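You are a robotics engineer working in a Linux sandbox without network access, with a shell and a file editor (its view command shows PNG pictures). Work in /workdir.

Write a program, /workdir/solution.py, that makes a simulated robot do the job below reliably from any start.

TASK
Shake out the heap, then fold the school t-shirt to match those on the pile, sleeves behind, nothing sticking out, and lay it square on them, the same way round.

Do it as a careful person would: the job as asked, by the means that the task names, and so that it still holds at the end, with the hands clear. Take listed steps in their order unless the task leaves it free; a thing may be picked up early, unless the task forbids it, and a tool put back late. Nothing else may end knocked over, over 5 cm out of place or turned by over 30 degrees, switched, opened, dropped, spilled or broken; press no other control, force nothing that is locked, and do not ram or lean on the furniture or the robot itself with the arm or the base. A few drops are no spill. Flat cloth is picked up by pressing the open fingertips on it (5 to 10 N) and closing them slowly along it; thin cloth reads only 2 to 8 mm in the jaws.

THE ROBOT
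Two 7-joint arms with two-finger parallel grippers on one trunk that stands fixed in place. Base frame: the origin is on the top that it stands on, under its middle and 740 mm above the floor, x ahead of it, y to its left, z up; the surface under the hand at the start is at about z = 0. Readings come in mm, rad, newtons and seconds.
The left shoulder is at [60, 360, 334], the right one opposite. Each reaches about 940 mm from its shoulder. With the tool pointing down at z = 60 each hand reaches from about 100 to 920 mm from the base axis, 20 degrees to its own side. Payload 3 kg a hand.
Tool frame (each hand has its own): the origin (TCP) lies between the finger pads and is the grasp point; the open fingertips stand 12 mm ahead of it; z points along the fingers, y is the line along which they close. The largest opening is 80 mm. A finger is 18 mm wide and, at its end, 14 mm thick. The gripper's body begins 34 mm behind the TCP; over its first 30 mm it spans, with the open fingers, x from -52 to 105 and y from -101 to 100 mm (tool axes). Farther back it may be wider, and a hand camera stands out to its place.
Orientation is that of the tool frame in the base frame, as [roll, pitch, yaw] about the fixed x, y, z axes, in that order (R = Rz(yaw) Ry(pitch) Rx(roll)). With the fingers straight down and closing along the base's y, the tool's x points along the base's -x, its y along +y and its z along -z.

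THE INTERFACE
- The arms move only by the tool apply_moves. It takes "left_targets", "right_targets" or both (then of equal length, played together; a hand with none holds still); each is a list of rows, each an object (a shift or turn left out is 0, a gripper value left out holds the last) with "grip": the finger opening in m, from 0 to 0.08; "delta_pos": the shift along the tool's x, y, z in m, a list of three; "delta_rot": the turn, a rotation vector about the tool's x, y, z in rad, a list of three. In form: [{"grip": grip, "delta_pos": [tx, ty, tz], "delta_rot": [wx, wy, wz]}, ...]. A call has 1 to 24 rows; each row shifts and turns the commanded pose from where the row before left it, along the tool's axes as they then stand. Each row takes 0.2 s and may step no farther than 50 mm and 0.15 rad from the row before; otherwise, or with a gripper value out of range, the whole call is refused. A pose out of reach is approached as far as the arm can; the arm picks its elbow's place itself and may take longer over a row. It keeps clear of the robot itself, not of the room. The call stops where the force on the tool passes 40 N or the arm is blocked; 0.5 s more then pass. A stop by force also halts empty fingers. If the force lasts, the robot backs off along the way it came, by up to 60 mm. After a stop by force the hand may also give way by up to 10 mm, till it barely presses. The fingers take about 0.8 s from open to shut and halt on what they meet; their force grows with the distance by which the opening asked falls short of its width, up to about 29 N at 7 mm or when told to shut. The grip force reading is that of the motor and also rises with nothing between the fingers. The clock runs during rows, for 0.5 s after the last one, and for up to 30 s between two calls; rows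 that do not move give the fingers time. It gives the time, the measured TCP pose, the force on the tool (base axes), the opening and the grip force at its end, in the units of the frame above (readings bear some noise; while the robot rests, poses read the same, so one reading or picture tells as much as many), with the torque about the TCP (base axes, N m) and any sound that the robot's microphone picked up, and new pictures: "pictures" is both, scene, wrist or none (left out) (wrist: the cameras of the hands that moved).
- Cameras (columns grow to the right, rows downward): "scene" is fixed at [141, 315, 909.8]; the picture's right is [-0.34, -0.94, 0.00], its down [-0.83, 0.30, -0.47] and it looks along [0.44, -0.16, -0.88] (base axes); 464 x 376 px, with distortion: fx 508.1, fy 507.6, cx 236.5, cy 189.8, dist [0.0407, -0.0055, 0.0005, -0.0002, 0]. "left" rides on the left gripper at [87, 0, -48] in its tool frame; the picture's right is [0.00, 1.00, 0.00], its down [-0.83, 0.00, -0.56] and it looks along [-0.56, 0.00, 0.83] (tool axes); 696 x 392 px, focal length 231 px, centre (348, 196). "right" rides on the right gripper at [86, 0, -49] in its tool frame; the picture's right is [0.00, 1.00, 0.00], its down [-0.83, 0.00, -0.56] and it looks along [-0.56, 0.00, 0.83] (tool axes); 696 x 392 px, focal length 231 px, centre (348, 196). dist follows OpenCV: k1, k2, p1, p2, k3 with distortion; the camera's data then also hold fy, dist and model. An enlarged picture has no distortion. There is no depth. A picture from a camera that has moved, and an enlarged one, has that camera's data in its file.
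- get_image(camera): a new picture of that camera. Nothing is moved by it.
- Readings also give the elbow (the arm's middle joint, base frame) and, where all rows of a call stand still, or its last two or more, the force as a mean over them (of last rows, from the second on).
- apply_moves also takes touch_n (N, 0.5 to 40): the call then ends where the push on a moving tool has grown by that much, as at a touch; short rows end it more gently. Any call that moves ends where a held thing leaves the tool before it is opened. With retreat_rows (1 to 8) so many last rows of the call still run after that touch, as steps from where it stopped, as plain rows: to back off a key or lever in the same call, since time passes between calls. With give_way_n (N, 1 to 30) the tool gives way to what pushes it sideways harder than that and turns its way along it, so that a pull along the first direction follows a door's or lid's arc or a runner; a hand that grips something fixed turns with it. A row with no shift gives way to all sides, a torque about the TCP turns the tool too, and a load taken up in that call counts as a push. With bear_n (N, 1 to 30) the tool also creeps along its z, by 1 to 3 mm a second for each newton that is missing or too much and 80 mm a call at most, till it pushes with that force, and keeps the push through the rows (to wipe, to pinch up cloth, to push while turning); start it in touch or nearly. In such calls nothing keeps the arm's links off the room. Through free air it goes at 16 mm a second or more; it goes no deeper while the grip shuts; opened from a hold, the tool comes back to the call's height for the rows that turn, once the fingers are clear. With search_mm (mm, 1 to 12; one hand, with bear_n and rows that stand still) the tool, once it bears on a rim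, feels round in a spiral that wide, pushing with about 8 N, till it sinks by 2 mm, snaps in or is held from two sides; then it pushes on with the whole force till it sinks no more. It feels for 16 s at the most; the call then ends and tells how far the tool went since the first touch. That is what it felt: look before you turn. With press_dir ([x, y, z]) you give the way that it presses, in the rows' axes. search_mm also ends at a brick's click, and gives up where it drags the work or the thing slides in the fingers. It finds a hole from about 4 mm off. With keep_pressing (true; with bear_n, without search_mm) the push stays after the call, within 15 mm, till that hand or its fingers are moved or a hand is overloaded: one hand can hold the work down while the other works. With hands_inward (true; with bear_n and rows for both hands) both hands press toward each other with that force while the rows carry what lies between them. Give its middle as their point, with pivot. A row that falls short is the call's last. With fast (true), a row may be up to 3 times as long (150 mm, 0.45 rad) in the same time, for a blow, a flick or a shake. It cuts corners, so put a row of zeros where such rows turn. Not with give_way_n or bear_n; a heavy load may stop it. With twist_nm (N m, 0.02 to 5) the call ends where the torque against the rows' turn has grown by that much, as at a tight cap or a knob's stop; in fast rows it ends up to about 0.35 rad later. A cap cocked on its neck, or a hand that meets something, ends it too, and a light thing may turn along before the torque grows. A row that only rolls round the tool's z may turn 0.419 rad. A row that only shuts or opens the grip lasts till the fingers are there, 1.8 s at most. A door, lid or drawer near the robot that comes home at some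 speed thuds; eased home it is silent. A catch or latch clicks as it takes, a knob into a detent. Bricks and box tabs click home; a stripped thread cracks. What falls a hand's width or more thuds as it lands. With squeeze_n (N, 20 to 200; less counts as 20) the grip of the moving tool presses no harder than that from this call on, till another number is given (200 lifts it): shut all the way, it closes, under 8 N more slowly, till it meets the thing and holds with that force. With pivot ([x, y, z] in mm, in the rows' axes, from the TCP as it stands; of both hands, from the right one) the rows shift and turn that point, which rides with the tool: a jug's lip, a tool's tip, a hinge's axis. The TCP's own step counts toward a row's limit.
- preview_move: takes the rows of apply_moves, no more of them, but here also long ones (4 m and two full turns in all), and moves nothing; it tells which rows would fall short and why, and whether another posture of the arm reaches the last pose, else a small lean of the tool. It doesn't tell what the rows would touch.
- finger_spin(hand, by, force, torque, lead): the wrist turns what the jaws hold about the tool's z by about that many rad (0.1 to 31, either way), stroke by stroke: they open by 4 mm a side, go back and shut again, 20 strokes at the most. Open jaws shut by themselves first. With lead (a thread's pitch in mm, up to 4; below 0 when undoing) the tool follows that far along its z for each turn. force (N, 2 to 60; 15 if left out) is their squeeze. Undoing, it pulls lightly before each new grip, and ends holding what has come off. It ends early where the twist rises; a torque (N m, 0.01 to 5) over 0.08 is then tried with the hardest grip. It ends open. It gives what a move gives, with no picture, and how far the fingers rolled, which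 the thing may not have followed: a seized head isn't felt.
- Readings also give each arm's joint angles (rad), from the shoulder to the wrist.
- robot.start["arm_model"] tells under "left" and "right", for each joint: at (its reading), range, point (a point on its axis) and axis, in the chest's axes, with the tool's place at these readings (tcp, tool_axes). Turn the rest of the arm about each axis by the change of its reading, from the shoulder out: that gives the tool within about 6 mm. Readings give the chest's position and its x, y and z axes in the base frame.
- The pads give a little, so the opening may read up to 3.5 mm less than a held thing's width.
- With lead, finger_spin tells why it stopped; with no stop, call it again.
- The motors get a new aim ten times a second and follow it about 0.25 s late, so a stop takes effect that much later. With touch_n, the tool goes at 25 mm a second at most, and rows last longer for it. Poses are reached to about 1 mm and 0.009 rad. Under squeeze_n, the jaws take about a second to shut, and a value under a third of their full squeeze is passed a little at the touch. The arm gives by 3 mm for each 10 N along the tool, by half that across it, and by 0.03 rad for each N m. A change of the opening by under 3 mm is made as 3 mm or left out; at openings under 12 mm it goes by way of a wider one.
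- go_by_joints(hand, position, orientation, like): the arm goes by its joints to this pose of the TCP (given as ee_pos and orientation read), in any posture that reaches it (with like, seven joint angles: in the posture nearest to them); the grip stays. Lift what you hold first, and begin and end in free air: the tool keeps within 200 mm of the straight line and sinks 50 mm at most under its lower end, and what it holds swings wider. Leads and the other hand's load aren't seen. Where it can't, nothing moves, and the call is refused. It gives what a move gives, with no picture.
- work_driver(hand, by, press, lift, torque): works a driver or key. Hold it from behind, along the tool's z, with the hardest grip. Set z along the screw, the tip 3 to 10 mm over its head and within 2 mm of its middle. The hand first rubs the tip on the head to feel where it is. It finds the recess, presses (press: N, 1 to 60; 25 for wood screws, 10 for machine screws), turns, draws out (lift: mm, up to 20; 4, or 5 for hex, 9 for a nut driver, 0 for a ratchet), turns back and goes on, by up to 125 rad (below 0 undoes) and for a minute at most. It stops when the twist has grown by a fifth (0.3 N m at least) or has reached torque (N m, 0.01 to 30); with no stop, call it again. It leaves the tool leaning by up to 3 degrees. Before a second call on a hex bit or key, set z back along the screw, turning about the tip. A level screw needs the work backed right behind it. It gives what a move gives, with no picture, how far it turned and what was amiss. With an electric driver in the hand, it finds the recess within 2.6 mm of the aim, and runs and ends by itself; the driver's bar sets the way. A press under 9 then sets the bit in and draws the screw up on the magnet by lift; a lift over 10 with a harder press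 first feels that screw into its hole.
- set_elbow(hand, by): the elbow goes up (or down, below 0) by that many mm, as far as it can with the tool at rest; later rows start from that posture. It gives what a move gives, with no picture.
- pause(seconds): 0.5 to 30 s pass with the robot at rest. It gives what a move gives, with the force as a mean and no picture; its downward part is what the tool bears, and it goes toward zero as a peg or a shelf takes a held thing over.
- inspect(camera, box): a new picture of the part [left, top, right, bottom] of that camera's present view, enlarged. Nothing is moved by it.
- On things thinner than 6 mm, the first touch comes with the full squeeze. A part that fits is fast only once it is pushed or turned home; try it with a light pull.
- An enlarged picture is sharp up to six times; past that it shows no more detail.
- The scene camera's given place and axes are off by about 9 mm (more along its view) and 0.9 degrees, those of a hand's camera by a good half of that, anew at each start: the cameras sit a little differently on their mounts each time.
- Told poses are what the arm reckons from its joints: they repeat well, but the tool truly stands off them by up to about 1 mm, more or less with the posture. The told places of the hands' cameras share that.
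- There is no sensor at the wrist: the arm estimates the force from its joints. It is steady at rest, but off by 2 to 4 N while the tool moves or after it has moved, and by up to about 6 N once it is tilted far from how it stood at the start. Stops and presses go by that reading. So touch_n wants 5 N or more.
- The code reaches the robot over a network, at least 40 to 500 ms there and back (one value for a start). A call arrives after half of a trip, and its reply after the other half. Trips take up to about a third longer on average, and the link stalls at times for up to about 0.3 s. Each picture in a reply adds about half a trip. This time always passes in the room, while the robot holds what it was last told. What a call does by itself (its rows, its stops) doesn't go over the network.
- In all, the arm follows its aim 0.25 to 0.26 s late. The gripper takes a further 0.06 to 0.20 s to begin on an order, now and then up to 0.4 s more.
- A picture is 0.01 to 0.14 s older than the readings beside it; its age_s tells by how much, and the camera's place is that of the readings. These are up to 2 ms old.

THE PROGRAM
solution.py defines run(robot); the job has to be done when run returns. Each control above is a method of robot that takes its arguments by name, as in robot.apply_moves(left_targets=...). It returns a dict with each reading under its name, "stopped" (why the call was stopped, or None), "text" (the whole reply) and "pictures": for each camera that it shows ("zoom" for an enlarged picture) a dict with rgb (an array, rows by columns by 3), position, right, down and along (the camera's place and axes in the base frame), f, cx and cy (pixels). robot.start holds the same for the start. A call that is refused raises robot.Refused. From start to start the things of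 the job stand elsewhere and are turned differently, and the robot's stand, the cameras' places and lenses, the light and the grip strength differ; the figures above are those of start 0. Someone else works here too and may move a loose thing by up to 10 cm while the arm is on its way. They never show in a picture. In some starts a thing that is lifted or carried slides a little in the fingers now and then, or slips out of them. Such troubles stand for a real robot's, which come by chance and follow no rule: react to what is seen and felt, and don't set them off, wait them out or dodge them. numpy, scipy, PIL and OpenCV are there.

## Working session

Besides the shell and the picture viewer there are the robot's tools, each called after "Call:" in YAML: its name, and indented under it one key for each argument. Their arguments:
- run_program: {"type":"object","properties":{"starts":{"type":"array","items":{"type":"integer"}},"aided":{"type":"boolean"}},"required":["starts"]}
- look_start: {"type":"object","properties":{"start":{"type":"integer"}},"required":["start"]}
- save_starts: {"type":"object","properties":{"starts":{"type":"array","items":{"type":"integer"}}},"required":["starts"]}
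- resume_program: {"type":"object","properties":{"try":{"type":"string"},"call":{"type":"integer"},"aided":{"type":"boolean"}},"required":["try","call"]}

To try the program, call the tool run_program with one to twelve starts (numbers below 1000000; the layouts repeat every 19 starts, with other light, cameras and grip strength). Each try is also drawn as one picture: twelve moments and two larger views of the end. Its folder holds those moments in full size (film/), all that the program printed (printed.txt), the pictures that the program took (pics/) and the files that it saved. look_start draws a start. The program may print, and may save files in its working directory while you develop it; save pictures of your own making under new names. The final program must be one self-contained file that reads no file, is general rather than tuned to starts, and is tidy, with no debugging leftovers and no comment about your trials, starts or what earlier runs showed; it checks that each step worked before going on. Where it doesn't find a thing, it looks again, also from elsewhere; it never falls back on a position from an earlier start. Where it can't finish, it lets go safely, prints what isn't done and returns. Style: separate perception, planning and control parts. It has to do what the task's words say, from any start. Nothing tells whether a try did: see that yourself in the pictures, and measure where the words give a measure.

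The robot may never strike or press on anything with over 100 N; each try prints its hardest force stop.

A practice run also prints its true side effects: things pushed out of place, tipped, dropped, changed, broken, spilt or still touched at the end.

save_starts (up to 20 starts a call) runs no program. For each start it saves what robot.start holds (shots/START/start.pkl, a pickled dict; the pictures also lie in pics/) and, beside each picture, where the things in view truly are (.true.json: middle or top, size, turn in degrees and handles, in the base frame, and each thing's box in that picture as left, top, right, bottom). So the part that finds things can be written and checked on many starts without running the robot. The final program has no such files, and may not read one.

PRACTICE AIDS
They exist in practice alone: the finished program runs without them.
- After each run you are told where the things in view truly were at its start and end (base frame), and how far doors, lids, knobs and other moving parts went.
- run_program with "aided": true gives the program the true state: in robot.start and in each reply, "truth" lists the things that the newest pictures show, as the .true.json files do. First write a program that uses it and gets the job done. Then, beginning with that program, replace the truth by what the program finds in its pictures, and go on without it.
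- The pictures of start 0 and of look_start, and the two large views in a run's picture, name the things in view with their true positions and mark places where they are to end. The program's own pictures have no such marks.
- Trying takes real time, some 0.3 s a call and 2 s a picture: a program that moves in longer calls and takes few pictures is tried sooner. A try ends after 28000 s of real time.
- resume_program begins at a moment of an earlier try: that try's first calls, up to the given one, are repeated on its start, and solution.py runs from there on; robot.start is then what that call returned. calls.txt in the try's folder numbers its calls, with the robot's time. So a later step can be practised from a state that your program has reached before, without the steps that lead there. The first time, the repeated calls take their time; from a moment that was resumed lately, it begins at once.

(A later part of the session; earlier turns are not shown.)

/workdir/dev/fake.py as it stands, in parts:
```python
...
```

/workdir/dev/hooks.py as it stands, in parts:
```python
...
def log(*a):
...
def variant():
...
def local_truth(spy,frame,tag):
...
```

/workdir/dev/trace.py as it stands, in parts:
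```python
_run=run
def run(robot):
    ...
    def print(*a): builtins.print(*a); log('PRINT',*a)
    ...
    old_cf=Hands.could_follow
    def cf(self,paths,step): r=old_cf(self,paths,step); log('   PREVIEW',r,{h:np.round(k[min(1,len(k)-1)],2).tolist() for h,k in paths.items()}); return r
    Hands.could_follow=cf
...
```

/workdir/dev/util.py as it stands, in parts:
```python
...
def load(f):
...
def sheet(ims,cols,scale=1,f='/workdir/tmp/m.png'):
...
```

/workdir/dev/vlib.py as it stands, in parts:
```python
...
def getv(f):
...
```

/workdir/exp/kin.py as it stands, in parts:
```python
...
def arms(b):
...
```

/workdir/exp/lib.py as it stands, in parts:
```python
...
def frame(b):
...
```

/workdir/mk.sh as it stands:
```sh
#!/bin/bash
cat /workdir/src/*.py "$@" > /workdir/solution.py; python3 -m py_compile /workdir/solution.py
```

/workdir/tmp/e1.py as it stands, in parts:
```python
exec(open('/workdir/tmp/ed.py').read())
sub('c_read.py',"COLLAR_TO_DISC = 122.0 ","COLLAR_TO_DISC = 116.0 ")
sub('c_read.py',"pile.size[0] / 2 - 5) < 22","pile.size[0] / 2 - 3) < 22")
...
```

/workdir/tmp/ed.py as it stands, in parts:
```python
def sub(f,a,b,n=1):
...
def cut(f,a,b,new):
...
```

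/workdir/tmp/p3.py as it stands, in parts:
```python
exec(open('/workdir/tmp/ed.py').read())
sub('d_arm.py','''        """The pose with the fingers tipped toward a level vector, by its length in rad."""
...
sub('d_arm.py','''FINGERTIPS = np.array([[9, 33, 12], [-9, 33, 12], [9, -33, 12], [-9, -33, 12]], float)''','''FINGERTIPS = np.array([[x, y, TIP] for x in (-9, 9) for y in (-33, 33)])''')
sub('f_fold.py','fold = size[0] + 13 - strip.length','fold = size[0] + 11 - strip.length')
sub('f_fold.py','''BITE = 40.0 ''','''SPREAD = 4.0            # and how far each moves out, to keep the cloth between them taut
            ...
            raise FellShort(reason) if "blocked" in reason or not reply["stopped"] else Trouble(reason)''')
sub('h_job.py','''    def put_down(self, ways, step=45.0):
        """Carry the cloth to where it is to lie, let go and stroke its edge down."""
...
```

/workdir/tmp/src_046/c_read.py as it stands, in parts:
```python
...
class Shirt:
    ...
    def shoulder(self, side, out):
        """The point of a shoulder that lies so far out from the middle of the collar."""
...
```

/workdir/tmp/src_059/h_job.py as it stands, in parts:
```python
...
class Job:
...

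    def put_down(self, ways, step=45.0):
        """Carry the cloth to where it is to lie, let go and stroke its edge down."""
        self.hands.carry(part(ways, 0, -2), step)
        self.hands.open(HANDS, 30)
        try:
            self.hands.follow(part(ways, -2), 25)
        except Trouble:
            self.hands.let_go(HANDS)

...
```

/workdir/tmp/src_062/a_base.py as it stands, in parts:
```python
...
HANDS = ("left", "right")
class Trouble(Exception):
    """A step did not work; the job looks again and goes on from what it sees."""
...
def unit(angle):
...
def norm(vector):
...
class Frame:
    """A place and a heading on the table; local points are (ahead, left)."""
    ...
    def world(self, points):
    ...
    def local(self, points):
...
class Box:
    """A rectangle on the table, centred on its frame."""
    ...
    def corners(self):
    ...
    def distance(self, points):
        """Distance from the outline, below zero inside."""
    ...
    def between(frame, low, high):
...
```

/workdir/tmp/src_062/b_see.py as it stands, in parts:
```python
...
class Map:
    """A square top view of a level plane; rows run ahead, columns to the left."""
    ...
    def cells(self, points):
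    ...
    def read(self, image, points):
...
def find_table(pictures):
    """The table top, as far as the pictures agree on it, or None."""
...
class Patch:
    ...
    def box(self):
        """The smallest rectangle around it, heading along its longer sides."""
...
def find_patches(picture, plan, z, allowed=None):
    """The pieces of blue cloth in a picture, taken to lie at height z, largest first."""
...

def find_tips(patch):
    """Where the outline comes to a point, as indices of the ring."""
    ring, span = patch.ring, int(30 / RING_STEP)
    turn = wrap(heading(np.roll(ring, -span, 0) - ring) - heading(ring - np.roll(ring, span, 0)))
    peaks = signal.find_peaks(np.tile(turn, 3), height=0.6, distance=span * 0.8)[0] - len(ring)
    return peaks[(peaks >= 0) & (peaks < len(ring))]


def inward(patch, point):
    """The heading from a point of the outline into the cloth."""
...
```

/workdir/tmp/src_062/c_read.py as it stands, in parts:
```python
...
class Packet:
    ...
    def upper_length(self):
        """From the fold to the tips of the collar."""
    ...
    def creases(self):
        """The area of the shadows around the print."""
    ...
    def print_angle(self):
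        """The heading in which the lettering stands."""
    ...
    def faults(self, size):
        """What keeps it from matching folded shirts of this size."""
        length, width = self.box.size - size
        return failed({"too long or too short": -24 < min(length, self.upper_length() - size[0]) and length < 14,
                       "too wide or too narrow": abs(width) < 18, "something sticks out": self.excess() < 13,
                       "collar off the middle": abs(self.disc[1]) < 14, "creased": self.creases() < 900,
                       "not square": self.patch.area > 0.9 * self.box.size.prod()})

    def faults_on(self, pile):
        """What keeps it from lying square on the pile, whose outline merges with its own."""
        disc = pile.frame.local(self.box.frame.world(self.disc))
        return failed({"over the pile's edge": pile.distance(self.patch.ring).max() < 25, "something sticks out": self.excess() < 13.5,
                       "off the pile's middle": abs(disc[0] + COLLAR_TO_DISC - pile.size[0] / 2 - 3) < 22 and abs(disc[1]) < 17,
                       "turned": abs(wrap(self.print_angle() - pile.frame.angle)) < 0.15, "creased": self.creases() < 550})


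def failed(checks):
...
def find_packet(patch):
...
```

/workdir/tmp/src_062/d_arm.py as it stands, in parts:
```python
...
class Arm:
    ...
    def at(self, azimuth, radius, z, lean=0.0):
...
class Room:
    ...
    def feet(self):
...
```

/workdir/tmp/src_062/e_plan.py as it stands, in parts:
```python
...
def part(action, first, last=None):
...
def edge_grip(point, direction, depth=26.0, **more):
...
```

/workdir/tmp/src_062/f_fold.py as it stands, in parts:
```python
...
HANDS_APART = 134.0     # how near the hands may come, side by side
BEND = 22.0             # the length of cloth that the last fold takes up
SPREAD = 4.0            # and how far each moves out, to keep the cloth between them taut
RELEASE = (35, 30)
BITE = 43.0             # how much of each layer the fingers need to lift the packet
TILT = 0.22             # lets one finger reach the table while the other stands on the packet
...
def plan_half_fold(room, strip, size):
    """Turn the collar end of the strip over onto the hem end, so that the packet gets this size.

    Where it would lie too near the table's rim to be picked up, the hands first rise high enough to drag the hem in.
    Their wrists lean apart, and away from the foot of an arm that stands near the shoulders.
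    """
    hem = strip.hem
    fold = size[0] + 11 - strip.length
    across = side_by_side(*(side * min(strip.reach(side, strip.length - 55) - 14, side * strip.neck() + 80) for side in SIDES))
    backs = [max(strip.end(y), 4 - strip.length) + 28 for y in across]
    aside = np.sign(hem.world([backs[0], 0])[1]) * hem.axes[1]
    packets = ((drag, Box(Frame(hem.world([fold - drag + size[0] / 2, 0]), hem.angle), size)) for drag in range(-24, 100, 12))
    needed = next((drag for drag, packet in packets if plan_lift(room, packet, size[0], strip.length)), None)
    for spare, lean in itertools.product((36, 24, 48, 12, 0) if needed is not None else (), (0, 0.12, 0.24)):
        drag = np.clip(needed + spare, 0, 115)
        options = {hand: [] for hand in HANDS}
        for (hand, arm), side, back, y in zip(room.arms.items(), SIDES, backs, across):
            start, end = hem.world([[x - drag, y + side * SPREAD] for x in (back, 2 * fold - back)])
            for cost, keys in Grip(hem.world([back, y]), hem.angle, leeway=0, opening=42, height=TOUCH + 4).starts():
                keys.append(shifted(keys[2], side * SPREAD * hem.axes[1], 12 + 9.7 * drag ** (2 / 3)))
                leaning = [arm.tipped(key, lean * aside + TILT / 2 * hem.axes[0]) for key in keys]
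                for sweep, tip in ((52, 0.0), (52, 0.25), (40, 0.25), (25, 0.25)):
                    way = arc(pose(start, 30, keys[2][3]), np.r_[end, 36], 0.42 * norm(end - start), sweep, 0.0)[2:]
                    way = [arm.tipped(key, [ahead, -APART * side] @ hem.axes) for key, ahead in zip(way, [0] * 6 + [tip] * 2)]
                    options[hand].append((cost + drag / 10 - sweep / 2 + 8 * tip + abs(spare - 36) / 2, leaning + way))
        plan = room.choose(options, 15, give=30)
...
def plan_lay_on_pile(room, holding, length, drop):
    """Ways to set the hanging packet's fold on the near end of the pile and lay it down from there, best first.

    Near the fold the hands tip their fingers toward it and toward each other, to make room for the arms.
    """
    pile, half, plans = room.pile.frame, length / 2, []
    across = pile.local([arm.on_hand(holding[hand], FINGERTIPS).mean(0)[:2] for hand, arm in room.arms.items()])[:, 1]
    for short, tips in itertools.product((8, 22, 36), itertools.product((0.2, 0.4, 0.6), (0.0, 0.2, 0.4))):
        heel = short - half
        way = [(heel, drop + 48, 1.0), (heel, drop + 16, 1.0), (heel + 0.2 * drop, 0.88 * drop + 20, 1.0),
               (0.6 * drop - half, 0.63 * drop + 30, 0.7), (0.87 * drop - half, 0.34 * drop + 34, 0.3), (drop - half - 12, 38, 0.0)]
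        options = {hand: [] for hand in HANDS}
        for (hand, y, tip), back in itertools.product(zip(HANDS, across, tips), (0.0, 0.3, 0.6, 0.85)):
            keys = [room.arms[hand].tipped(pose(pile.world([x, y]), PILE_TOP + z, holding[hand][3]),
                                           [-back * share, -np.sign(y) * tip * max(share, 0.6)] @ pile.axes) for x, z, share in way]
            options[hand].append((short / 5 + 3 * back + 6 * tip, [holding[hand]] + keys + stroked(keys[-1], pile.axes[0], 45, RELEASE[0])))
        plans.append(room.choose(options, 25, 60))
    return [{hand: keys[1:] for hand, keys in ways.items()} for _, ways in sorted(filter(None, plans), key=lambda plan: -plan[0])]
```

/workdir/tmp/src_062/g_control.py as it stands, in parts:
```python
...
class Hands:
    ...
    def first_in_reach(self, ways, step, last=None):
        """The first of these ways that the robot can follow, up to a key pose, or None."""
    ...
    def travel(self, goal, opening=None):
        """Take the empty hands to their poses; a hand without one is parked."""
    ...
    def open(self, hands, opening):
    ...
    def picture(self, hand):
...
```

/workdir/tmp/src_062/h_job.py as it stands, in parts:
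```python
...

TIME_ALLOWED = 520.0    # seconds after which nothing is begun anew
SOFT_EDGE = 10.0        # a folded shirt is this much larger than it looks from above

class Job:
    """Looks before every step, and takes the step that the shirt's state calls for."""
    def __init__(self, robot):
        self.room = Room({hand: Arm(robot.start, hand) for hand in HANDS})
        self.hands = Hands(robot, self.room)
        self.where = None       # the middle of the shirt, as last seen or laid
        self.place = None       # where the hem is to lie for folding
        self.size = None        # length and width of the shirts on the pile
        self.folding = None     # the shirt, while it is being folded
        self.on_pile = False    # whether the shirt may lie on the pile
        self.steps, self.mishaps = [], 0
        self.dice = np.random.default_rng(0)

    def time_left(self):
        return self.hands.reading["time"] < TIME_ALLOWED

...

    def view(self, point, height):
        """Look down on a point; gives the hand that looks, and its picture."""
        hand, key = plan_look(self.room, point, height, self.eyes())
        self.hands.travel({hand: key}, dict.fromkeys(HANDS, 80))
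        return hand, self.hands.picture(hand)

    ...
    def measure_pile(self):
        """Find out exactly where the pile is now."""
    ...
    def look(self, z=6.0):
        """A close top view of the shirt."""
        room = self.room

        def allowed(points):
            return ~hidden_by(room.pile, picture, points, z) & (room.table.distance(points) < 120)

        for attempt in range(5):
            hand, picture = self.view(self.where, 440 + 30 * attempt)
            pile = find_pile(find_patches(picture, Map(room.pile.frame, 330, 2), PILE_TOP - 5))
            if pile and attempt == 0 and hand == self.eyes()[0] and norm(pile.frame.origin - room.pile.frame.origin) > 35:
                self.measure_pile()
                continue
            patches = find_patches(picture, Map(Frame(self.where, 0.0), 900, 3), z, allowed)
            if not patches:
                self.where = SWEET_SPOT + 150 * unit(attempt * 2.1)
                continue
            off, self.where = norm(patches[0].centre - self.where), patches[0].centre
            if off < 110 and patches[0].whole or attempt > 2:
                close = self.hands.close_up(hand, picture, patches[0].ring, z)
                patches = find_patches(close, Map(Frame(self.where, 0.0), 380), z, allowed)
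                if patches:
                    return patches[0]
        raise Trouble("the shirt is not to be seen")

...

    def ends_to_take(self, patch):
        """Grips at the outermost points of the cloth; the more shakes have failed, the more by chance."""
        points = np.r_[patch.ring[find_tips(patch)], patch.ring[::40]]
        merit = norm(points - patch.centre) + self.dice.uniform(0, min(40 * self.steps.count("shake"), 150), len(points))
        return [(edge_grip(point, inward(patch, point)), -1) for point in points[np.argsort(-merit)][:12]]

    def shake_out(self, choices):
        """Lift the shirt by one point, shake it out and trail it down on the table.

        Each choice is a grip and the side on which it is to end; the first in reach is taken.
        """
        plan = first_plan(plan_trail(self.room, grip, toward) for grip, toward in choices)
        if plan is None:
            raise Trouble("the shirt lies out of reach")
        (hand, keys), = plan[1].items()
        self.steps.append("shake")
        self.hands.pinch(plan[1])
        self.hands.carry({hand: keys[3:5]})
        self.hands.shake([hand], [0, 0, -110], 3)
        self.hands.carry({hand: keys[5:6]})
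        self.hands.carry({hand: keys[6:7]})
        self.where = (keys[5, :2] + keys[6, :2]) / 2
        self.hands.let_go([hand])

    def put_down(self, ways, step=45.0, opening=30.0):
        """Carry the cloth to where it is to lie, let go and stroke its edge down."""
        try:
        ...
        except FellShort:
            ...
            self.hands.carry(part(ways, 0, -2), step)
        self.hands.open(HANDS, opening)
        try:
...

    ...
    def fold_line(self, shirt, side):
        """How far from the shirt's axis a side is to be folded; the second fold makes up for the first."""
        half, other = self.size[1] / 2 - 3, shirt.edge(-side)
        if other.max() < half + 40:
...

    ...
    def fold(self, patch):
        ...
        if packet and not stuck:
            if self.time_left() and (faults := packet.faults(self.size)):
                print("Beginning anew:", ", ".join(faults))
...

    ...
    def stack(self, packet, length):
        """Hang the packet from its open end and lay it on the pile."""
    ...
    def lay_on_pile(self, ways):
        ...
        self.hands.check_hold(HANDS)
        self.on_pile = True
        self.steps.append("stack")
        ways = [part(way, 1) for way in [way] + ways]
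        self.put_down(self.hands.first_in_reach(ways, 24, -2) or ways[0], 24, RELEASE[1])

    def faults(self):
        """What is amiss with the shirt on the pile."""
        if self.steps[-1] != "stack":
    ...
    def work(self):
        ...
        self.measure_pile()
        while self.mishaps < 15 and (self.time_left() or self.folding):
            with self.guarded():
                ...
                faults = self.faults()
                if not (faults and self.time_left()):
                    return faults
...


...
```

```bash
cd /workdir; for k in 141 142 143 149; do echo == $k; grep -A7 -m1 "LOOK v04" runs/062_start$k/log.txt | cut -c1-200 | grep -v '^#'; done; python - <<'EOF'
exec(open('/workdir/dev/vlib.py').read())
for pat in ('058_*','059_*','062_*'):
 for d in sorted(glob.glob('/workdir/runs/'+pat)):
    for f in sorted(glob.glob(d+'/v*.pkl')):
        dd=pickle.load(open(f,'rb'))
        if dd['kind']=='look' and dd['steps'][-4:]==['flat','fold','fold','fold']:
            q=getv(f); k=find_packet(q)
            if k:
                r=k.box.frame.local(q.ring)-k.disc
                print(q.name,[round(r[(np.abs(r[:,1]-s*57)<25),0].max()) for s in (1,-1)],round(k.creases()),end=' | ')
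EOF
```

```text
== 141
LOOK v04 look(6,) call 65 t=162 after ['hem'] area 126470
   shirt [[558.0, 142.0, 13.0], [552.0, -143.0, 18.0], [325.0, -213.0, 10.0], [265.0, 220.0, 8.0]] neck [187.0, -17.0, 6.0] open 0.85 top 31.0 c [385.0, -6.0, 5.0] [('top', [306.0, -486.0], None), ('l
   SHIRT hem [576.8  -5.4] 0.01 w 311 L 394 face -1 flat False corners [0, 12] neck -6 sleeves [-301.8  235.8] [-266.9 -215. ]
   find_neck 0.2s None
   STEP hem [569.5   0. ] 0.0 {'left': array([554.2, 128.8,  15. ,   6. ,   0. ,   0. ]), 'right': array([ 554.3, -128.1,   15. ,    0.3,    0. ,    0. ])}
== 142
LOOK v04 look(6,) call 67 t=137 after ['hem'] area 115811
   shirt [[578.0, 158.0, 17.0], [575.0, -134.0, 24.0], [310.0, -185.0, 4.0], [311.0, 218.0, 7.0]] neck [230.0, -2.0, 3.0] open 0.78 top 35.0 c [423.0, 6.0, 7.0] [('top', [337.0, -365.0], None), ('low'
   SHIRT hem [601.    7.5] -0.00 w 308 L 373 face 0 flat False corners [2, 9] neck -3 sleeves [-285.   220.7] [-282.3 -203.9]
   find_neck 0.2s None
   STEP hem [584.5  15. ] 0.0 {'left': array([580.9, 138.4,  15. ,   5.8,   0. ,   0. ]), 'right': array([ 575.9, -117.2,   15. ,    0.5,    0. ,    0. ])}
== 143
LOOK v04 look(6,) call 65 t=150 after ['hem'] area 122375
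   shirt [[582.0, 179.0, 17.0], [595.0, -120.0, 8.0], [316.0, -152.0, 16.0], [294.0, 262.0, 8.0]] neck [216.0, 18.0, 9.0] open 0.82 top 33.0 c [410.0, 32.0, 6.0] [('top', [323.0, -324.0], None), ('low
   SHIRT hem [603.2  36.9] 0.01 w 308 L 390 face -1 flat False corners [3, 2] neck -28 sleeves [-301.2  238.1] [-297.6 -187.2]
   find_neck 0.2s None
   STEP hem [599.5  45. ] 0.0 {'left': array([578.5, 166.8,  15. ,   5.8,   0. ,   0. ]), 'right': array([583.9, -93.6,  15. ,   0.3,   0. ,   0. ])}
== 149
LOOK v04 look(6,) call 65 t=136 after ['hem'] area 121909
   shirt [[576.0, 153.0, 20.0], [580.0, -145.0, 14.0], [303.0, -219.0, 3.0], [319.0, 232.0, 14.0]] neck [218.0, 3.0, 8.0] open 0.83 top 30.0 c [411.0, 1.0, 6.0] [('top', [315.0, -460.0], None), ('low'
   SHIRT hem [594.8  -3. ] -0.01 w 308 L 382 face -1 flat False corners [7, 8] neck 6 sleeves [-269.7  242.3] [-279.3 -228.1]
   find_neck 0.2s None
   STEP hem [584.5   0. ] 0.0 {'left': array([578. , 135.8,  15. ,   5.5,   0. ,   0. ]), 'right': array([ 573.1, -127.4,   15. ,    0.8,    0. ,    0. ])}
058_108/v07 [119, 125] 206 | 058_109/v09 [124, 129] 173 | 058_110/v07 [119, 123] 117 | 058_111/v07 [132, 128] 99 | 058_112/v09 [133, 121] 106 | 058_113/v09 [127, 118] 248 | 058_114/v09 [118, 134] 13 | 058_117/v09 [129, 128] 846 | 058_118/v07 [133, 129] 288 | 058_120/v08 [118, 122] 127 | 058_122/v11 [130, 128] 292 | 059_123/v11 [127, 112] 292 | 059_124/v09 [120, 119] 991 | 059_126/v07 [115, 125] 271 | 059_127/v09 [98, 103] 1301 | 059_128/v08 [117, 110] 722 | 059_129/v07 [121, 121] 49 | 059_131/v08 [120, 117] 483 | 059_132/v07 [119, 132] 218 | 059_133/v09 [129, 131] 290 | 059_135/v07 [125, 124] 374 | 059_136/v07 [123, 123] 468 | 059_137/v07 [116, 115] 323 | 062_138/v07 [119, 118] 48 | 062_139/v10 [123, 119] 4 | 062_140/v07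 [125, 124] 282 | 062_141/v09 [123, 123] 74 | 062_142/v09 [126, 123] 302 | 062_143/v09 [124, 126] 197 | 062_145/v06 [116, 123] 60 | 062_146/v07 [116, 124] 10 | 062_147/v07 [122, 118] 232 | 062_148/v07 [122, 115] 385 | 062_149/v09 [121, 130] 74 | 062_150/v12 [118, 123] 175 | 
```

```bash
cd /workdir; python - <<'EOF'
exec(open('/workdir/dev/vlib.py').read())
ims=[]
for n in ['062_start138/v00','058_start110/v07','059_start131/v08','059_start131/v10','062_start138/v09','062_start139/v12','062_start140/v09','062_start141/v11','062_start142/v11','062_start143/v11','062_start145/v08','062_start146/v09','062_start147/v09','062_start149/v11','062_start150/v14']:
    q=getv('/workdir/runs/'+n+'.pkl'); k=find_packet(q)
    fr=Frame(k.box.frame.world(k.disc),k.print_angle())
    g=np.stack(np.meshgrid(np.arange(140,-130,-0.7),np.arange(120,-120,-0.7),indexing='ij'),-1)
    c=q.plan.cells(fr.world(g)); im=np.stack([ndimage.map_coordinates(q.rgb[...,i],[c[...,0],c[...,1]],order=1) for i in (2,1,0)],-1)
    im=np.clip(im*1.4,0,255).astype('u1').copy(); cv2.putText(im,q.name,(4,18),0,0.6,(0,0,0),2); ims.append(im)
sheet(ims,5,1.0)
EOF
```

```text
(no output)
```

View /workdir/tmp/m.png

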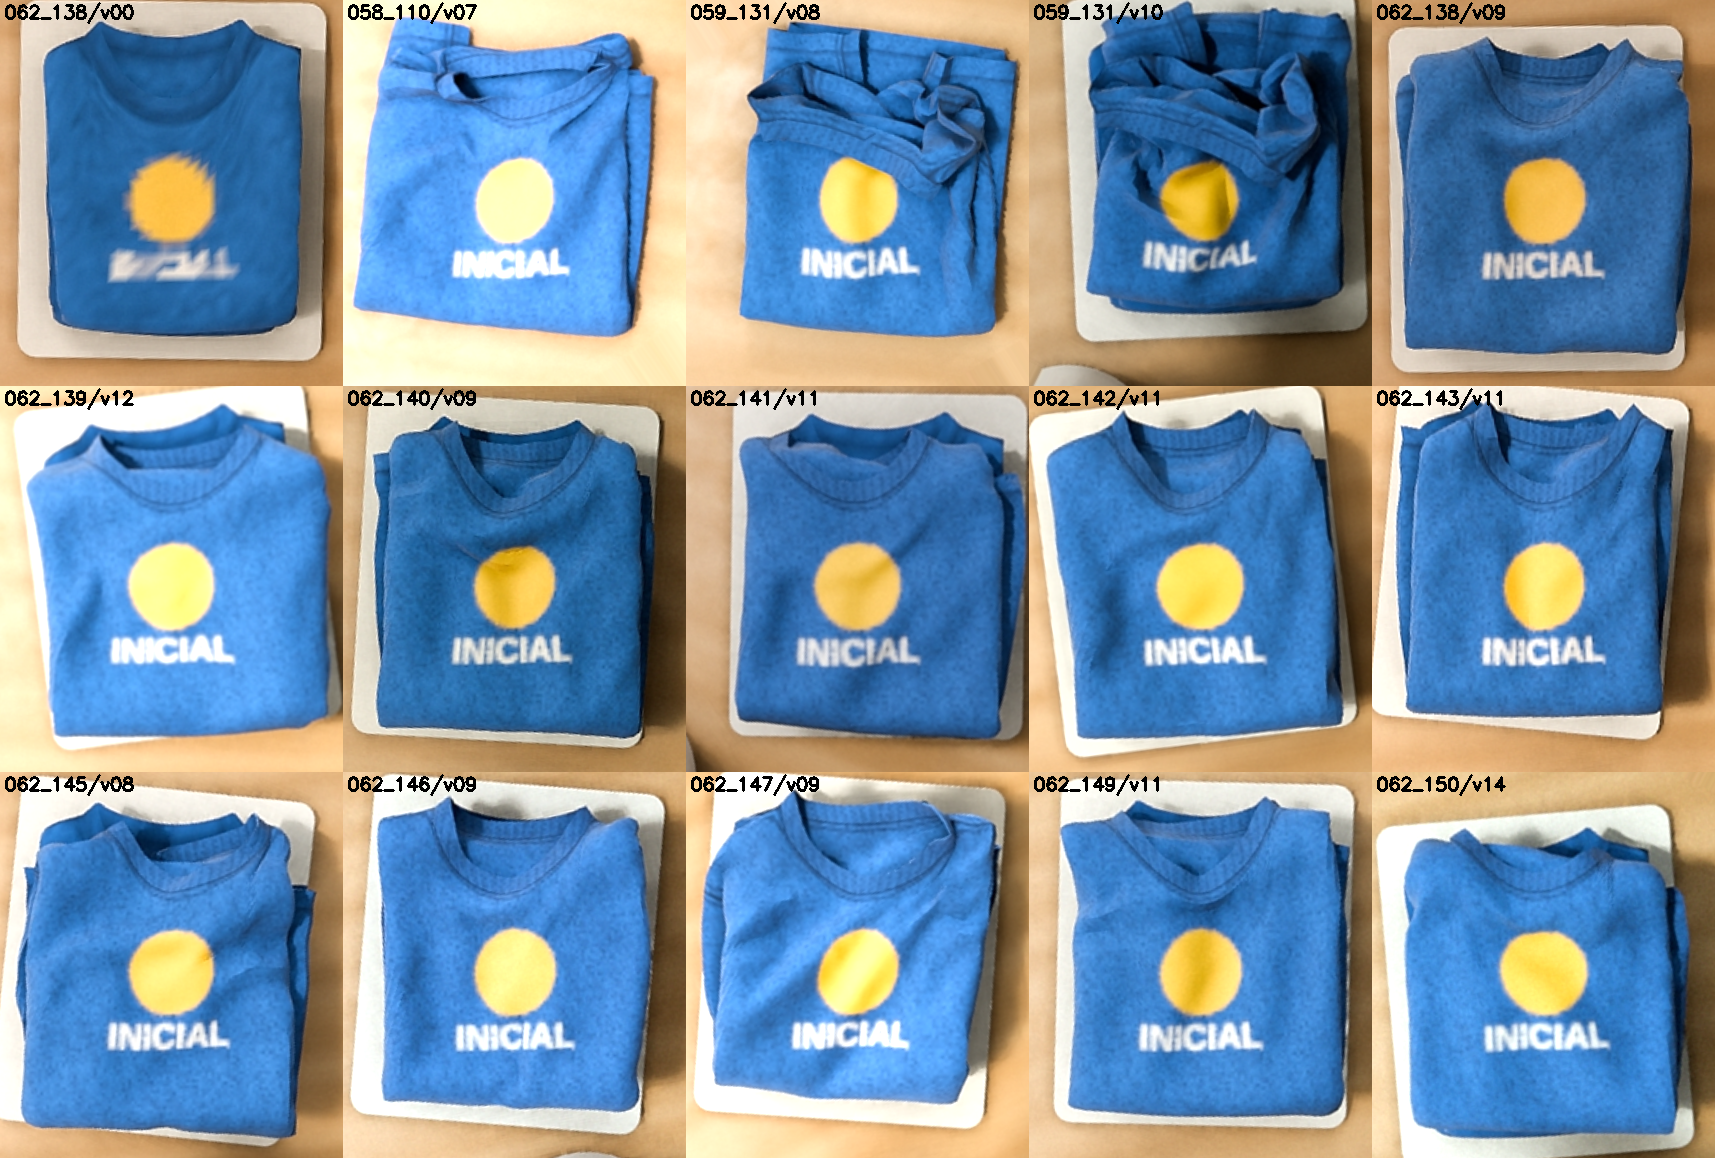

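```bash
cd /workdir; cat tmp/ed.py; cat > tmp/p1.py <<'EOF'
exec(open('/workdir/tmp/ed.py').read())
sub('f_fold.py','''SPREAD = 4.0            # and how far each moves out, to keep the cloth between them taut
RELEASE = (35, 30)
''','')
sub('f_fold.py','''BEND = 22.0 ''','''SPREAD = 6.0            # how far each then moves out, to keep the cloth between them taut
BEND = 22.0 ''')
sub('f_fold.py','45, RELEASE[0])','45, 35)')
sub('h_job.py','24, RELEASE[1])','24)')
sub('h_job.py','def put_down(self, ways, step=45.0, opening=30.0):','def put_down(self, ways, step=45.0):')
sub('h_job.py','self.hands.open(HANDS, opening)','self.hands.open(HANDS, 30)')
sub('f_fold.py','fold = size[0] + 11 - strip.length','fold = size[0] + 14 - strip.length')
sub('f_fold.py','for x in (back, 2 * fold - back)])','for x in (back, 2 * fold - back - 0.16 * drag)])')
sub('h_job.py','half, other = self.size[1] / 2 - 3,','half, other = self.size[1] / 2 - 5.5,')
sub('c_read.py','''-24 < min(length, self.upper_length() - size[0]) and length < 14,
                       "too wide or too narrow": abs(width) < 18,''','''-22 < min(length, self.upper_length() - size[0]) and length < 8,
                       "too wide or too narrow": -16 < width < 13,''')
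sub('c_read.py','abs(self.disc[1]) < 14,','abs(self.disc[1]) < 13,')
sub('c_read.py','self.creases() < 550','self.creases() < 480')
EOF
python tmp/p1.py; grep -n "0.16 \* drag" src/f_fold.py; sed -n 1,124p src/b_see.py
```

```text
def sub(f,a,b,n=1):
    f='/workdir/src/'+f; s=open(f).read(); assert s.count(a)>=1,(f,a); open(f,'w').write(s.replace(a,b) if n==0 else s.replace(a,b,n))
def cut(f,a,b,new):
    f='/workdir/src/'+f; s=open(f).read(); i=s.index(a); j=s.index(b,i) if b else len(s); open(f,'w').write(s[:i]+new+s[j:])
102:            start, end = hem.world([[x - drag, y + side * SPREAD] for x in (back, 2 * fold - back - 0.16 * drag)])


# ---------------------------------------------------------------- perception

RING_STEP = 2.0     # spacing of the points of an outline
PILE_TOP = 50.0


@dataclass
class Map:
    """A square top view of a level plane; rows run ahead, columns to the left."""
    frame: Frame
    half: float
    step: float = 1.0

    def points(self):
        ticks = np.arange(-self.half, self.half + self.step / 2, self.step)
        return self.frame.world(np.stack(np.meshgrid(ticks, ticks, indexing="ij"), -1))

    def world(self, cells):
        return self.frame.world(np.asarray(cells) * self.step - self.half)

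    def cells(self, points):
        return (self.frame.local(points) + self.half) / self.step

    def read(self, image, points):
        cells = np.moveaxis(self.cells(points), -1, 0)
        return ndimage.map_coordinates(image.astype(np.float32), cells, order=1, mode="nearest")

    def draw(self, picture, z=0.0):
        """The picture laid out on the plane at height z, and where it covers it."""
        column, row, seen = project(picture, self.points(), z)
        rgb = cv2.remap(np.ascontiguousarray(picture["rgb"]), column.astype(np.float32),
                        row.astype(np.float32), cv2.INTER_CUBIC, borderMode=cv2.BORDER_REPLICATE)
        return rgb.astype(np.float32), seen


def project(picture, points, z):
    """Column and row of table points at height z, and whether they are in view."""
    rays = np.concatenate([points, np.full_like(points[..., :1], z)], -1) - picture["position"]
    depth = np.maximum(rays @ picture["along"], 1.0)
    column = picture["cx"] + picture["f"] * (rays @ picture["right"]) / depth
    row = picture["cy"] + picture["f"] * (rays @ picture["down"]) / depth
    rows, columns = picture["rgb"].shape[:2]
    return column, row, (column > 1) & (column < columns - 2) & (row > 1) & (row < rows - 2)


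def corrected(picture, mount):
    """The picture with its camera turned and shifted as it truly sits: a rotation vector and a shift, in its own axes."""
    axes = np.array([picture[name] for name in ("right", "down", "along")], float)
    right, down, along = Rotation.from_rotvec(mount[:3]).as_matrix().T @ axes
    return {**picture, "position": picture["position"] + mount[3:] @ axes, "right": right, "down": down, "along": along}


def fit_mount(sightings):
    """How a camera truly sits, from (picture, point) sightings of one mark on top of the pile."""
    pixels = [project(picture, point, PILE_TOP)[:2] for picture, point in sightings]

    def misfit(values):
        errors = [np.subtract(project(corrected(picture, values[:6]), values[6:8], values[8])[:2], pixel)
                  for (picture, _), pixel in zip(sightings, pixels)]
        return np.r_[np.ravel(errors) / 0.6, values[:3] / 0.01, values[3:6] / 5, (values[8] - PILE_TOP) / 2]

    guess = np.r_[np.zeros(6), sightings[0][1], PILE_TOP]
    return optimize.least_squares(misfit, guess, x_scale=[0.01] * 3 + [5] * 6, loss="soft_l1", f_scale=2).x[:6]


def log_colour(rgb, blur):
    return np.log(cv2.GaussianBlur(rgb, (0, 0), blur) + 6)


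def is_blue(rgb, blur=1.0):
    colour = log_colour(rgb, blur)
    return colour[..., 2] - colour[..., 0] > 0.28


def room_angle(pictures, centre):
    """The heading, up to quarter turns, that most straight lines around a point share."""
    plan = Map(Frame(centre, 0.0), 700, 4)
    weight = np.zeros(180)
    for picture in pictures:
        rgb, seen = plan.draw(picture)
        grey = log_colour(rgb, 1.5).mean(-1)
        slope = np.stack(np.gradient(grey), -1)[ndimage.binary_erosion(seen, iterations=5)]
        bins = np.round(heading(slope) / (np.pi / 2) * 180).astype(int) % 180
        weight += np.bincount(bins, np.minimum(norm(slope), 0.04), 180)
    return wrap(ndimage.gaussian_filter1d(weight, 2, mode="wrap").argmax() * np.pi / 360, 0, np.pi / 2)


def table_region(picture, plan):
    """The smooth, warm-coloured stretch that surrounds the robot's foot, and what is in view."""
    colour = log_colour(picture["rgb"].astype(np.float32), 1.3)
    warmth = colour[..., 0] - colour[..., 2]
    grey = np.percentile(warmth[warmth > -0.2], 20)
    slope = np.hypot(*np.gradient(colour[..., 0]))
    smooth = ndimage.binary_opening((slope < 0.035) & (warmth > grey + 0.25), np.ones((5, 5)))
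    column, row, seen = project(picture, plan.points(), 0.0)
    labels = ndimage.map_coordinates(ndimage.label(smooth)[0], [row, column], order=0) * seen
    near = labels[(norm(plan.points()) < 400) & (labels > 0)]
    return labels == (np.bincount(near).argmax() if len(near) else -1), seen


def find_table(pictures):
    """The table top, as far as the pictures agree on it, or None."""
    plan = Map(Frame(np.zeros(2), 0.0), 1200, 5)
    votes, views = np.sum([table_region(picture, plan) for picture in pictures], 0)
    points = plan.points()[votes >= np.clip(views, 1, 2)]
    if len(points) * plan.step ** 2 < 1e5:
        return None
    frame = Frame(np.zeros(2), room_angle(pictures, points.mean(0)))
    low, high = np.percentile(frame.local(points), [0.1, 99.9], 0)
    return Box.between(frame, low, high).grown(10)


def trim_table(table, picture):
    """The table with its far rim moved to where a good picture shows the darker furniture behind it begin."""
    half = table.size / 2
    rim = Frame(table.frame.world([half[0], table.frame.local([0, 0])[1]]), table.frame.angle)
    grey = log_colour(Map(rim, 350).draw(picture)[0], 1.5).mean(-1)
    darkening = np.percentile(grey[327:363] - grey[333:369], 75, 1)
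    return Box.between(table.frame, -half, half + [darkening.argmax() - 22, 0]) if darkening.max() > 0.15 else table


@dataclass
```

```bash
cd /workdir; cat > tmp/p2.py <<'EOF'
exec(open('/workdir/tmp/ed.py').read())
cut('h_job.py','TIME_ALLOWED = 520.0','SOFT_EDGE','''LAST_START = 1300.0     # seconds after which a poor fold is no longer begun anew
TIME_ALLOWED = 1900.0   # and after which the job is given up
''')
sub('h_job.py','''        self.place = None  ''','''        self.trailed = None     # the point by which it was last shaken, where that came to lie
        self.place = None  ''')
cut('h_job.py','    def time_left(self):','    def view(self','''    def before(self, time):
        return self.hands.reading["time"] < time

    def count(self, steps, since):
        """How often such steps have been taken since another one."""
        return sum(step in steps for step in itertools.takewhile(since.__ne__, self.steps[::-1]))

    def lays(self):
        return self.count(("hem", "shoulders"), since="shake")

    # Looking

    def survey(self):
        """Find the table, the pile and the heap; the hands look from more places till all are found."""
        room, pictures = self.room, []
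        for azimuth in (-0.35, 0.45, 1.3, 0.0, 0.85):
            self.hands.travel({hand: arm.at(azimuth * np.sign(arm.shoulder[1]), 360, 540, 0.5)
                               for hand, arm in room.arms.items()}, dict.fromkeys(HANDS, 80))
            pictures += [self.hands.picture(hand) for hand in HANDS]
            if len(pictures) > 2 and (found := find_things(pictures, room.feet())):
                room.table, room.pile, self.where = found
                return
        raise Trouble("the heap and the pile are not both to be seen")

''')
sub('b_see.py','''def find_tips(patch):''','''def find_things(pictures, feet):
    """The table that the robot's feet stand on, the pile, and the middle of the heap; None if one is missing."""
    table = find_table(pictures)
    if table is None:
        return None
    plan = Map(Frame(np.zeros(2), 0.0), 1000, 3)
    views = [find_patches(picture, plan, 40, lambda points: table.distance(points) < 350) for picture in pictures]
    pile = min(filter(None, map(find_pile, views)), key=lambda box: box.size.prod(), default=None)
    heaps = [patch for view in views for patch in view if pile and pile.distance(patch.centre) > 60 and patch.whole and patch.area > 15000]
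    if not heaps:
        return None
    heap = min(heaps, key=lambda patch: max(table.distance(patch.centre), 0) + patch.area / 1000)
    square = unit(table.frame.angle + np.arange(4) * np.pi / 2)
    known = table.frame.local(np.concatenate([table.corners(), heap.centre + 100 * square, *(foot + 75 * square for foot in feet)]))
    return Box.between(table.frame, known.min(0), known.max(0)), pile, heap.centre


def find_tips(patch):''')
sub('h_job.py','''            if not patches:
                self.where = SWEET''','''            patches = [patch for patch in patches if patch.area > 16000 and room.table.distance(patch.centre) < 30]
            if not patches:
                self.where = SWEET''')
sub('h_job.py','''        raise Trouble("the shirt is not to be seen")''','''        self.on_pile = True
        raise Trouble("the shirt is not to be seen on the table")''')
cut('h_job.py','    def ends_to_take','    def shake_out','''    def ends_to_take(self, patch):
        """Grips at the outermost points of the cloth or, after a shake, at those that hung lowest.

        The more shakes have failed, the more is left to chance.
        """
        points = np.r_[patch.ring[find_tips(patch)], patch.ring[::40]]
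        chance = np.clip(35 * (self.count(["shake"], since="flat") - 1), 0, 170)
        merit = norm(points - (self.trailed if self.steps[-1:] == ["shake"] else patch.centre)) + self.dice.uniform(0, chance, len(points))
        return [(edge_grip(point, inward(patch, point)), -1) for point in points[np.argsort(-merit)]]

''')
sub('h_job.py','''        self.steps.append("shake")
''','''        self.steps.append("shake")
        self.trailed = keys[6, :2]
''')
sub('h_job.py','if self.time_left() and (faults','if self.before(LAST_START) and (faults')
sub('h_job.py','''        self.on_pile = True
        self.steps.append("stack")
        ways = [part(way, 1) for way in [way] + ways]
        self.put_down(self.hands.first_in_reach(ways, 24, -2) or ways[0], 24)
''','''        ways = [part(way, 1) for way in [way] + ways]
        self.put_down(self.hands.first_in_reach(ways, 24, -2) or ways[0], 24)
        self.on_pile = True
        self.steps.append("stack")
''')
sub('h_job.py','''        self.folding = None
        spots''','''        self.folding, self.on_pile = None, False
        spots''')
sub('h_job.py','''        self.on_pile = False
        self.measure_pile()''','''        self.measure_pile()''')
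sub('h_job.py','self.mishaps < 15 and (self.time_left() or self.folding)','self.mishaps < 20 and self.before(TIME_ALLOWED)')
sub('h_job.py','if not (faults and self.time_left()):','if not (faults and self.before(LAST_START)):')
sub('c_read.py','''return failed({"over the pile's edge"''','''return failed({"not on the pile": self.patch.area > 0.94 * pile.size.prod(),
                       "over the pile's edge"''')
EOF
python tmp/p2.py; python - <<'EOF'
exec(open('/workdir/dev/vlib.py').read())
for pat in ('059_*','062_*'):
 for d in sorted(glob.glob('/workdir/runs/'+pat)):
    for f in sorted(glob.glob(d+'/v*.pkl')):
        dd=pickle.load(open(f,'rb'))
        if dd['kind']!='look' and (dd['steps'][-1:]==['stack'] or f.endswith('00.pkl')):
            q=getv(f); print(q.name[4:], round(q.area/(dd['room'][5].prod() if dd['steps'] else find_packet(q).box.size.prod()),2),end=' | ')
EOF
grep -n "on_pile" dev/*.py; cat tmp/dry.py | head -40
```

```text
123/v00 0.96 | 123/v13 1.08 | 124/v00 0.96 | 126/v00 0.96 | 126/v09 1.0 | 127/v00 0.97 | 128/v00 0.96 | 128/v10 1.08 | 129/v00 0.97 | 129/v09 1.07 | 131/v00 0.96 | 131/v10 0.96 | 132/v00 0.96 | 132/v09 1.09 | 133/v00 0.96 | 133/v11 1.15 | 135/v00 0.96 | 135/v09 1.02 | 136/v00 0.96 | 136/v09 1.03 | 137/v00 0.96 | 137/v09 1.07 | 138/v00 0.96 | 138/v09 1.08 | 139/v00 0.96 | 139/v12 1.13 | 140/v00 0.96 | 140/v09 1.05 | 141/v00 0.96 | 141/v11 1.06 | 142/v00 0.96 | 142/v11 1.06 | 143/v00 0.96 | 143/v11 1.03 | 145/v00 0.96 | 145/v08 1.09 | 146/v00 0.97 | 146/v09 1.0 | 147/v00 0.96 | 147/v09 1.03 | 148/v00 0.96 | 149/v00 0.96 | 149/v11 1.06 | 150/v00 0.97 | 150/v14 1.02 | dev/trace.py:11:            name=='look_at_pile' and 'shirt' in spy.truth and self.on_pile and local_truth(spy,self.room.pile.frame,'ONPILE')
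dev/trace.py:30:    wrap_fn('folding_place',lambda q:(q.origin,round(q.angle,2))); wrap_fn('plan_lay_on_pile',len); wrap_fn('plan_half_fold',lambda r:(round(r[0]),{h:k[[2,-3],:2].round().tolist() for h,k in r[1].items()},'drag',r[2],'fold',round(r[3]))); wrap_fn('find_neck',lambda q:(q.origin,round(q.angle,2))); wrap_fn('plan_lift',lambda r:(round(r[0]),{h:k[2] for h,k in r[1].items()},r[2]))
dev/trace.py:42:        if self.on_pile:
exec(open('/workdir/tmp/t4.py').read().split("if __name__")[0]); exec(open('/workdir/dev/fake.py').read())
def ap(s,**kw):
    r=_ap(s,**kw); r['stopped']=None; return r
_ap=Fake.apply_moves; Fake.apply_moves=ap
Fake.preview_move=lambda s,**k:{'text':''}
Fake.pause=lambda s,**k:s.r
import functools
PL={}
for n in sys.argv[1:]:
    n,_,pre=n.partition(':')
    p=getv(f'/workdir/runs/{n}.pkl'); k=int(n.split('start')[1].split('/')[0]); job=Job(Fake(k%19)); room=getroom(k); job.room.table,job.room.pile=room.table,room.pile
    job.size=np.array([223,188.]); job.steps=list(p.d['steps']); job.place=PL.get(k) or PL.setdefault(k,folding_place(job.room,job.size)); job.look=lambda z=0:p; job.measure_pile=lambda:None; job.hands.straighten=lambda:None
    if pre: q=getv(f'/workdir/runs/{n[:-3]}{pre}.pkl'); job.folding=find_shirt(q)
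    t=time.time(); n0=len(job.steps)
    try: job.step()
    except Trouble as e: print('TROUBLE',e)
    print(n,job.steps[n0-1:],'cpu %.1f sim %.0f'%(time.time()-t,job.hands.reading['time']),flush=True)
```

```bash
cd /workdir; python - <<'EOF'
s=open('dev/trace.py').read()
s=s.replace('''        if self.on_pile:
            for h in HANDS: spy.get_image(camera=h)
            local_truth(spy,self.room.pile.frame,'HANGING')
''','''        if a==(24,) and spy.truth:
            spy.get_image(camera='left')
            local_truth(spy,self.room.pile.frame,'HANGING')
''')
s=s.replace("log('   PREVIEW',r,{h:np.round(k[min(1,len(k)-1)],2).tolist() for h,k in paths.items()}); return r","r or log('   PREVIEW',r,{h:np.round(k[min(1,len(k)-1)],2).tolist() for h,k in paths.items()}); return r")
open('dev/trace.py','w').write(s)
EOF
cat > exp/e50.py <<'EOF'
class Stop(Exception): pass
def limited(hard):
    old=Job.step
    def f(self):
        if self.hands.reading['time']>hard: raise Stop()
        return old(self)
    Job.step=f
def main(spy):
    limited(840)
    k=variant(); left=[1]
    name=('faults','faults_on')[k%3>0]; old=getattr(Packet,name)
    def forced(self,*a):
        r=old(self,*a)
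        if left[0] and traceback.extract_stack()[-2].name in('fold','faults'):
            left[0]=0; return r+['forced']
        return r
    setattr(Packet,name,forced)
    _run(spy)
EOF
rm -rf tmp/var[0-9]*; ./mk.sh dev/hooks.py dev/trace.py exp/e50.py; cp -r src tmp/src_063; python tmp/dry.py 062_start148/v08 062_start148/v02 062_start148/v06:v04 2>&1 | tail; python - <<'EOF'
exec(open('/workdir/dev/vlib.py').read())
import json
from PIL import Image
def pic(f):
    d=json.load(open(f[:-4]+'.json')); print(d.keys()); return d
fs=sorted(glob.glob('/workdir/runs/062_start138/pics/*.png')); print([f[-14:] for f in fs[:9]]); pic(fs[4])
EOF
cat dev/util.py | head -30
```

```text
Traceback (most recent call last):
  File "/workdir/tmp/dry.py", line 15, in <module>
    try: job.step()
         ~~~~~~~~^^
  File "<string>", line 1780, in step
  File "<string>", line 1672, in open_out
  File "<string>", line 1594, in ends_to_take
TypeError: unsupported operand type(s) for -: 'float' and 'NoneType'
['s/000_left.png', '/000_right.png', '/000_scene.png', 's/002_left.png', '/003_right.png', 's/006_left.png', '/007_right.png', '/009_right.png', '/012_right.png']
dict_keys(['position', 'right', 'down', 'along', 'f', 'cx', 'cy', 'age_s'])
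import cv2,json,glob,numpy as np,sys,os,pickle,time
np.set_printoptions(precision=1, suppress=True, linewidth=170)
def load(f):
    d=json.load(open(f[:-4]+'.json')); p={k:np.array(v) for k,v in d.items() if k in('position','right','down','along','f','cx','cy')}; p['rgb']=cv2.imread(f)[...,::-1]; return p
def source(): return ''.join(open(f).read() for f in sorted(glob.glob('/workdir/src/*.py')))
def show(rgb): return np.ascontiguousarray(np.clip(rgb,0,255).astype('u1')[::-1,::-1,::-1])
def px(plan,pts):
    c=plan.cells(pts); n=2*plan.half/plan.step
    return np.round(n-c[...,::-1]).astype(np.int32)
def sheet(ims,cols,scale=1,f='/workdir/tmp/m.png'):
    ims=[cv2.resize(i,None,fx=scale,fy=scale,interpolation=cv2.INTER_AREA) for i in ims]
    h=max(i.shape[0] for i in ims); w=max(i.shape[1] for i in ims); out=[]
    for i in ims:
        c=np.zeros((h,w,3),np.uint8); c[:i.shape[0],:i.shape[1]]=i; out.append(c)
    while len(out)%cols: out.append(out[0]*0)
    cv2.imwrite(f,np.vstack([np.hstack(out[i:i+cols]) for i in range(0,len(out),cols)]))
```

```bash
cd /workdir; sed -i 's/job.steps=list(p.d\[.steps.\]);/job.steps=list(p.d["steps"]); job.trailed=p.ring[p.ring[:,1].argmin()];/' tmp/dry.py; python tmp/dry.py 062_start148/v08 062_start148/v02 062_start148/v06:v04 2>&1 | tail; python - <<'EOF'
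exec(open('/workdir/dev/vlib.py').read())
feet=[np.array([60,360.]),np.array([60,-360.])]
for d,idx in (('062_start138',slice(3,7)),('062_start150',slice(3,7)),('007_start1',slice(3,7)),('007_start11',slice(3,7))):
    fs=sorted(glob.glob(f'/workdir/runs/{d}/pics/*.png'))[idx]
    r=find_things([load(f) for f in fs],feet)
    print(d,r and (r[0].corners(),r[1].frame,r[1].size,r[2]))
EOF
```

```text
062_start148/v08 ['shake', 'shake'] cpu 0.2 sim 22
062_start148/v02 ['shake', 'ends'] cpu 0.2 sim 17
062_start148/v06 ['fold', 'fold'] cpu 0.2 sim 18
062_start138 (array([[ 715. ,  498.2],
       [ -95. ,  498.2],
       [ -95. , -665. ],
       [ 715. , -665. ]]), Frame(origin=array([ 333. , -382.9]), angle=np.float64(-0.06363570161522603)), array([218. , 179.7]), array([466.6, 398.2]))
062_start150 (array([[ 660.,  435.],
       [-150.,  435.],
       [-150., -760.],
       [ 660., -760.]]), Frame(origin=array([ 256.4, -519.9]), angle=np.float64(-0.13306883860744456)), array([216.2, 181.8]), array([461.1, 253.1]))
007_start1 None
007_start11 (array([[ 701.6,   -2.5],
       [  67.5,  631.6],
       [-871.6, -307.5],
       [-237.5, -941.6]]), Frame(origin=array([-244. , -387.8]), angle=np.float64(-1.2774295251991425)), array([224. , 190.5]), array([490.1,  42.9]))
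```

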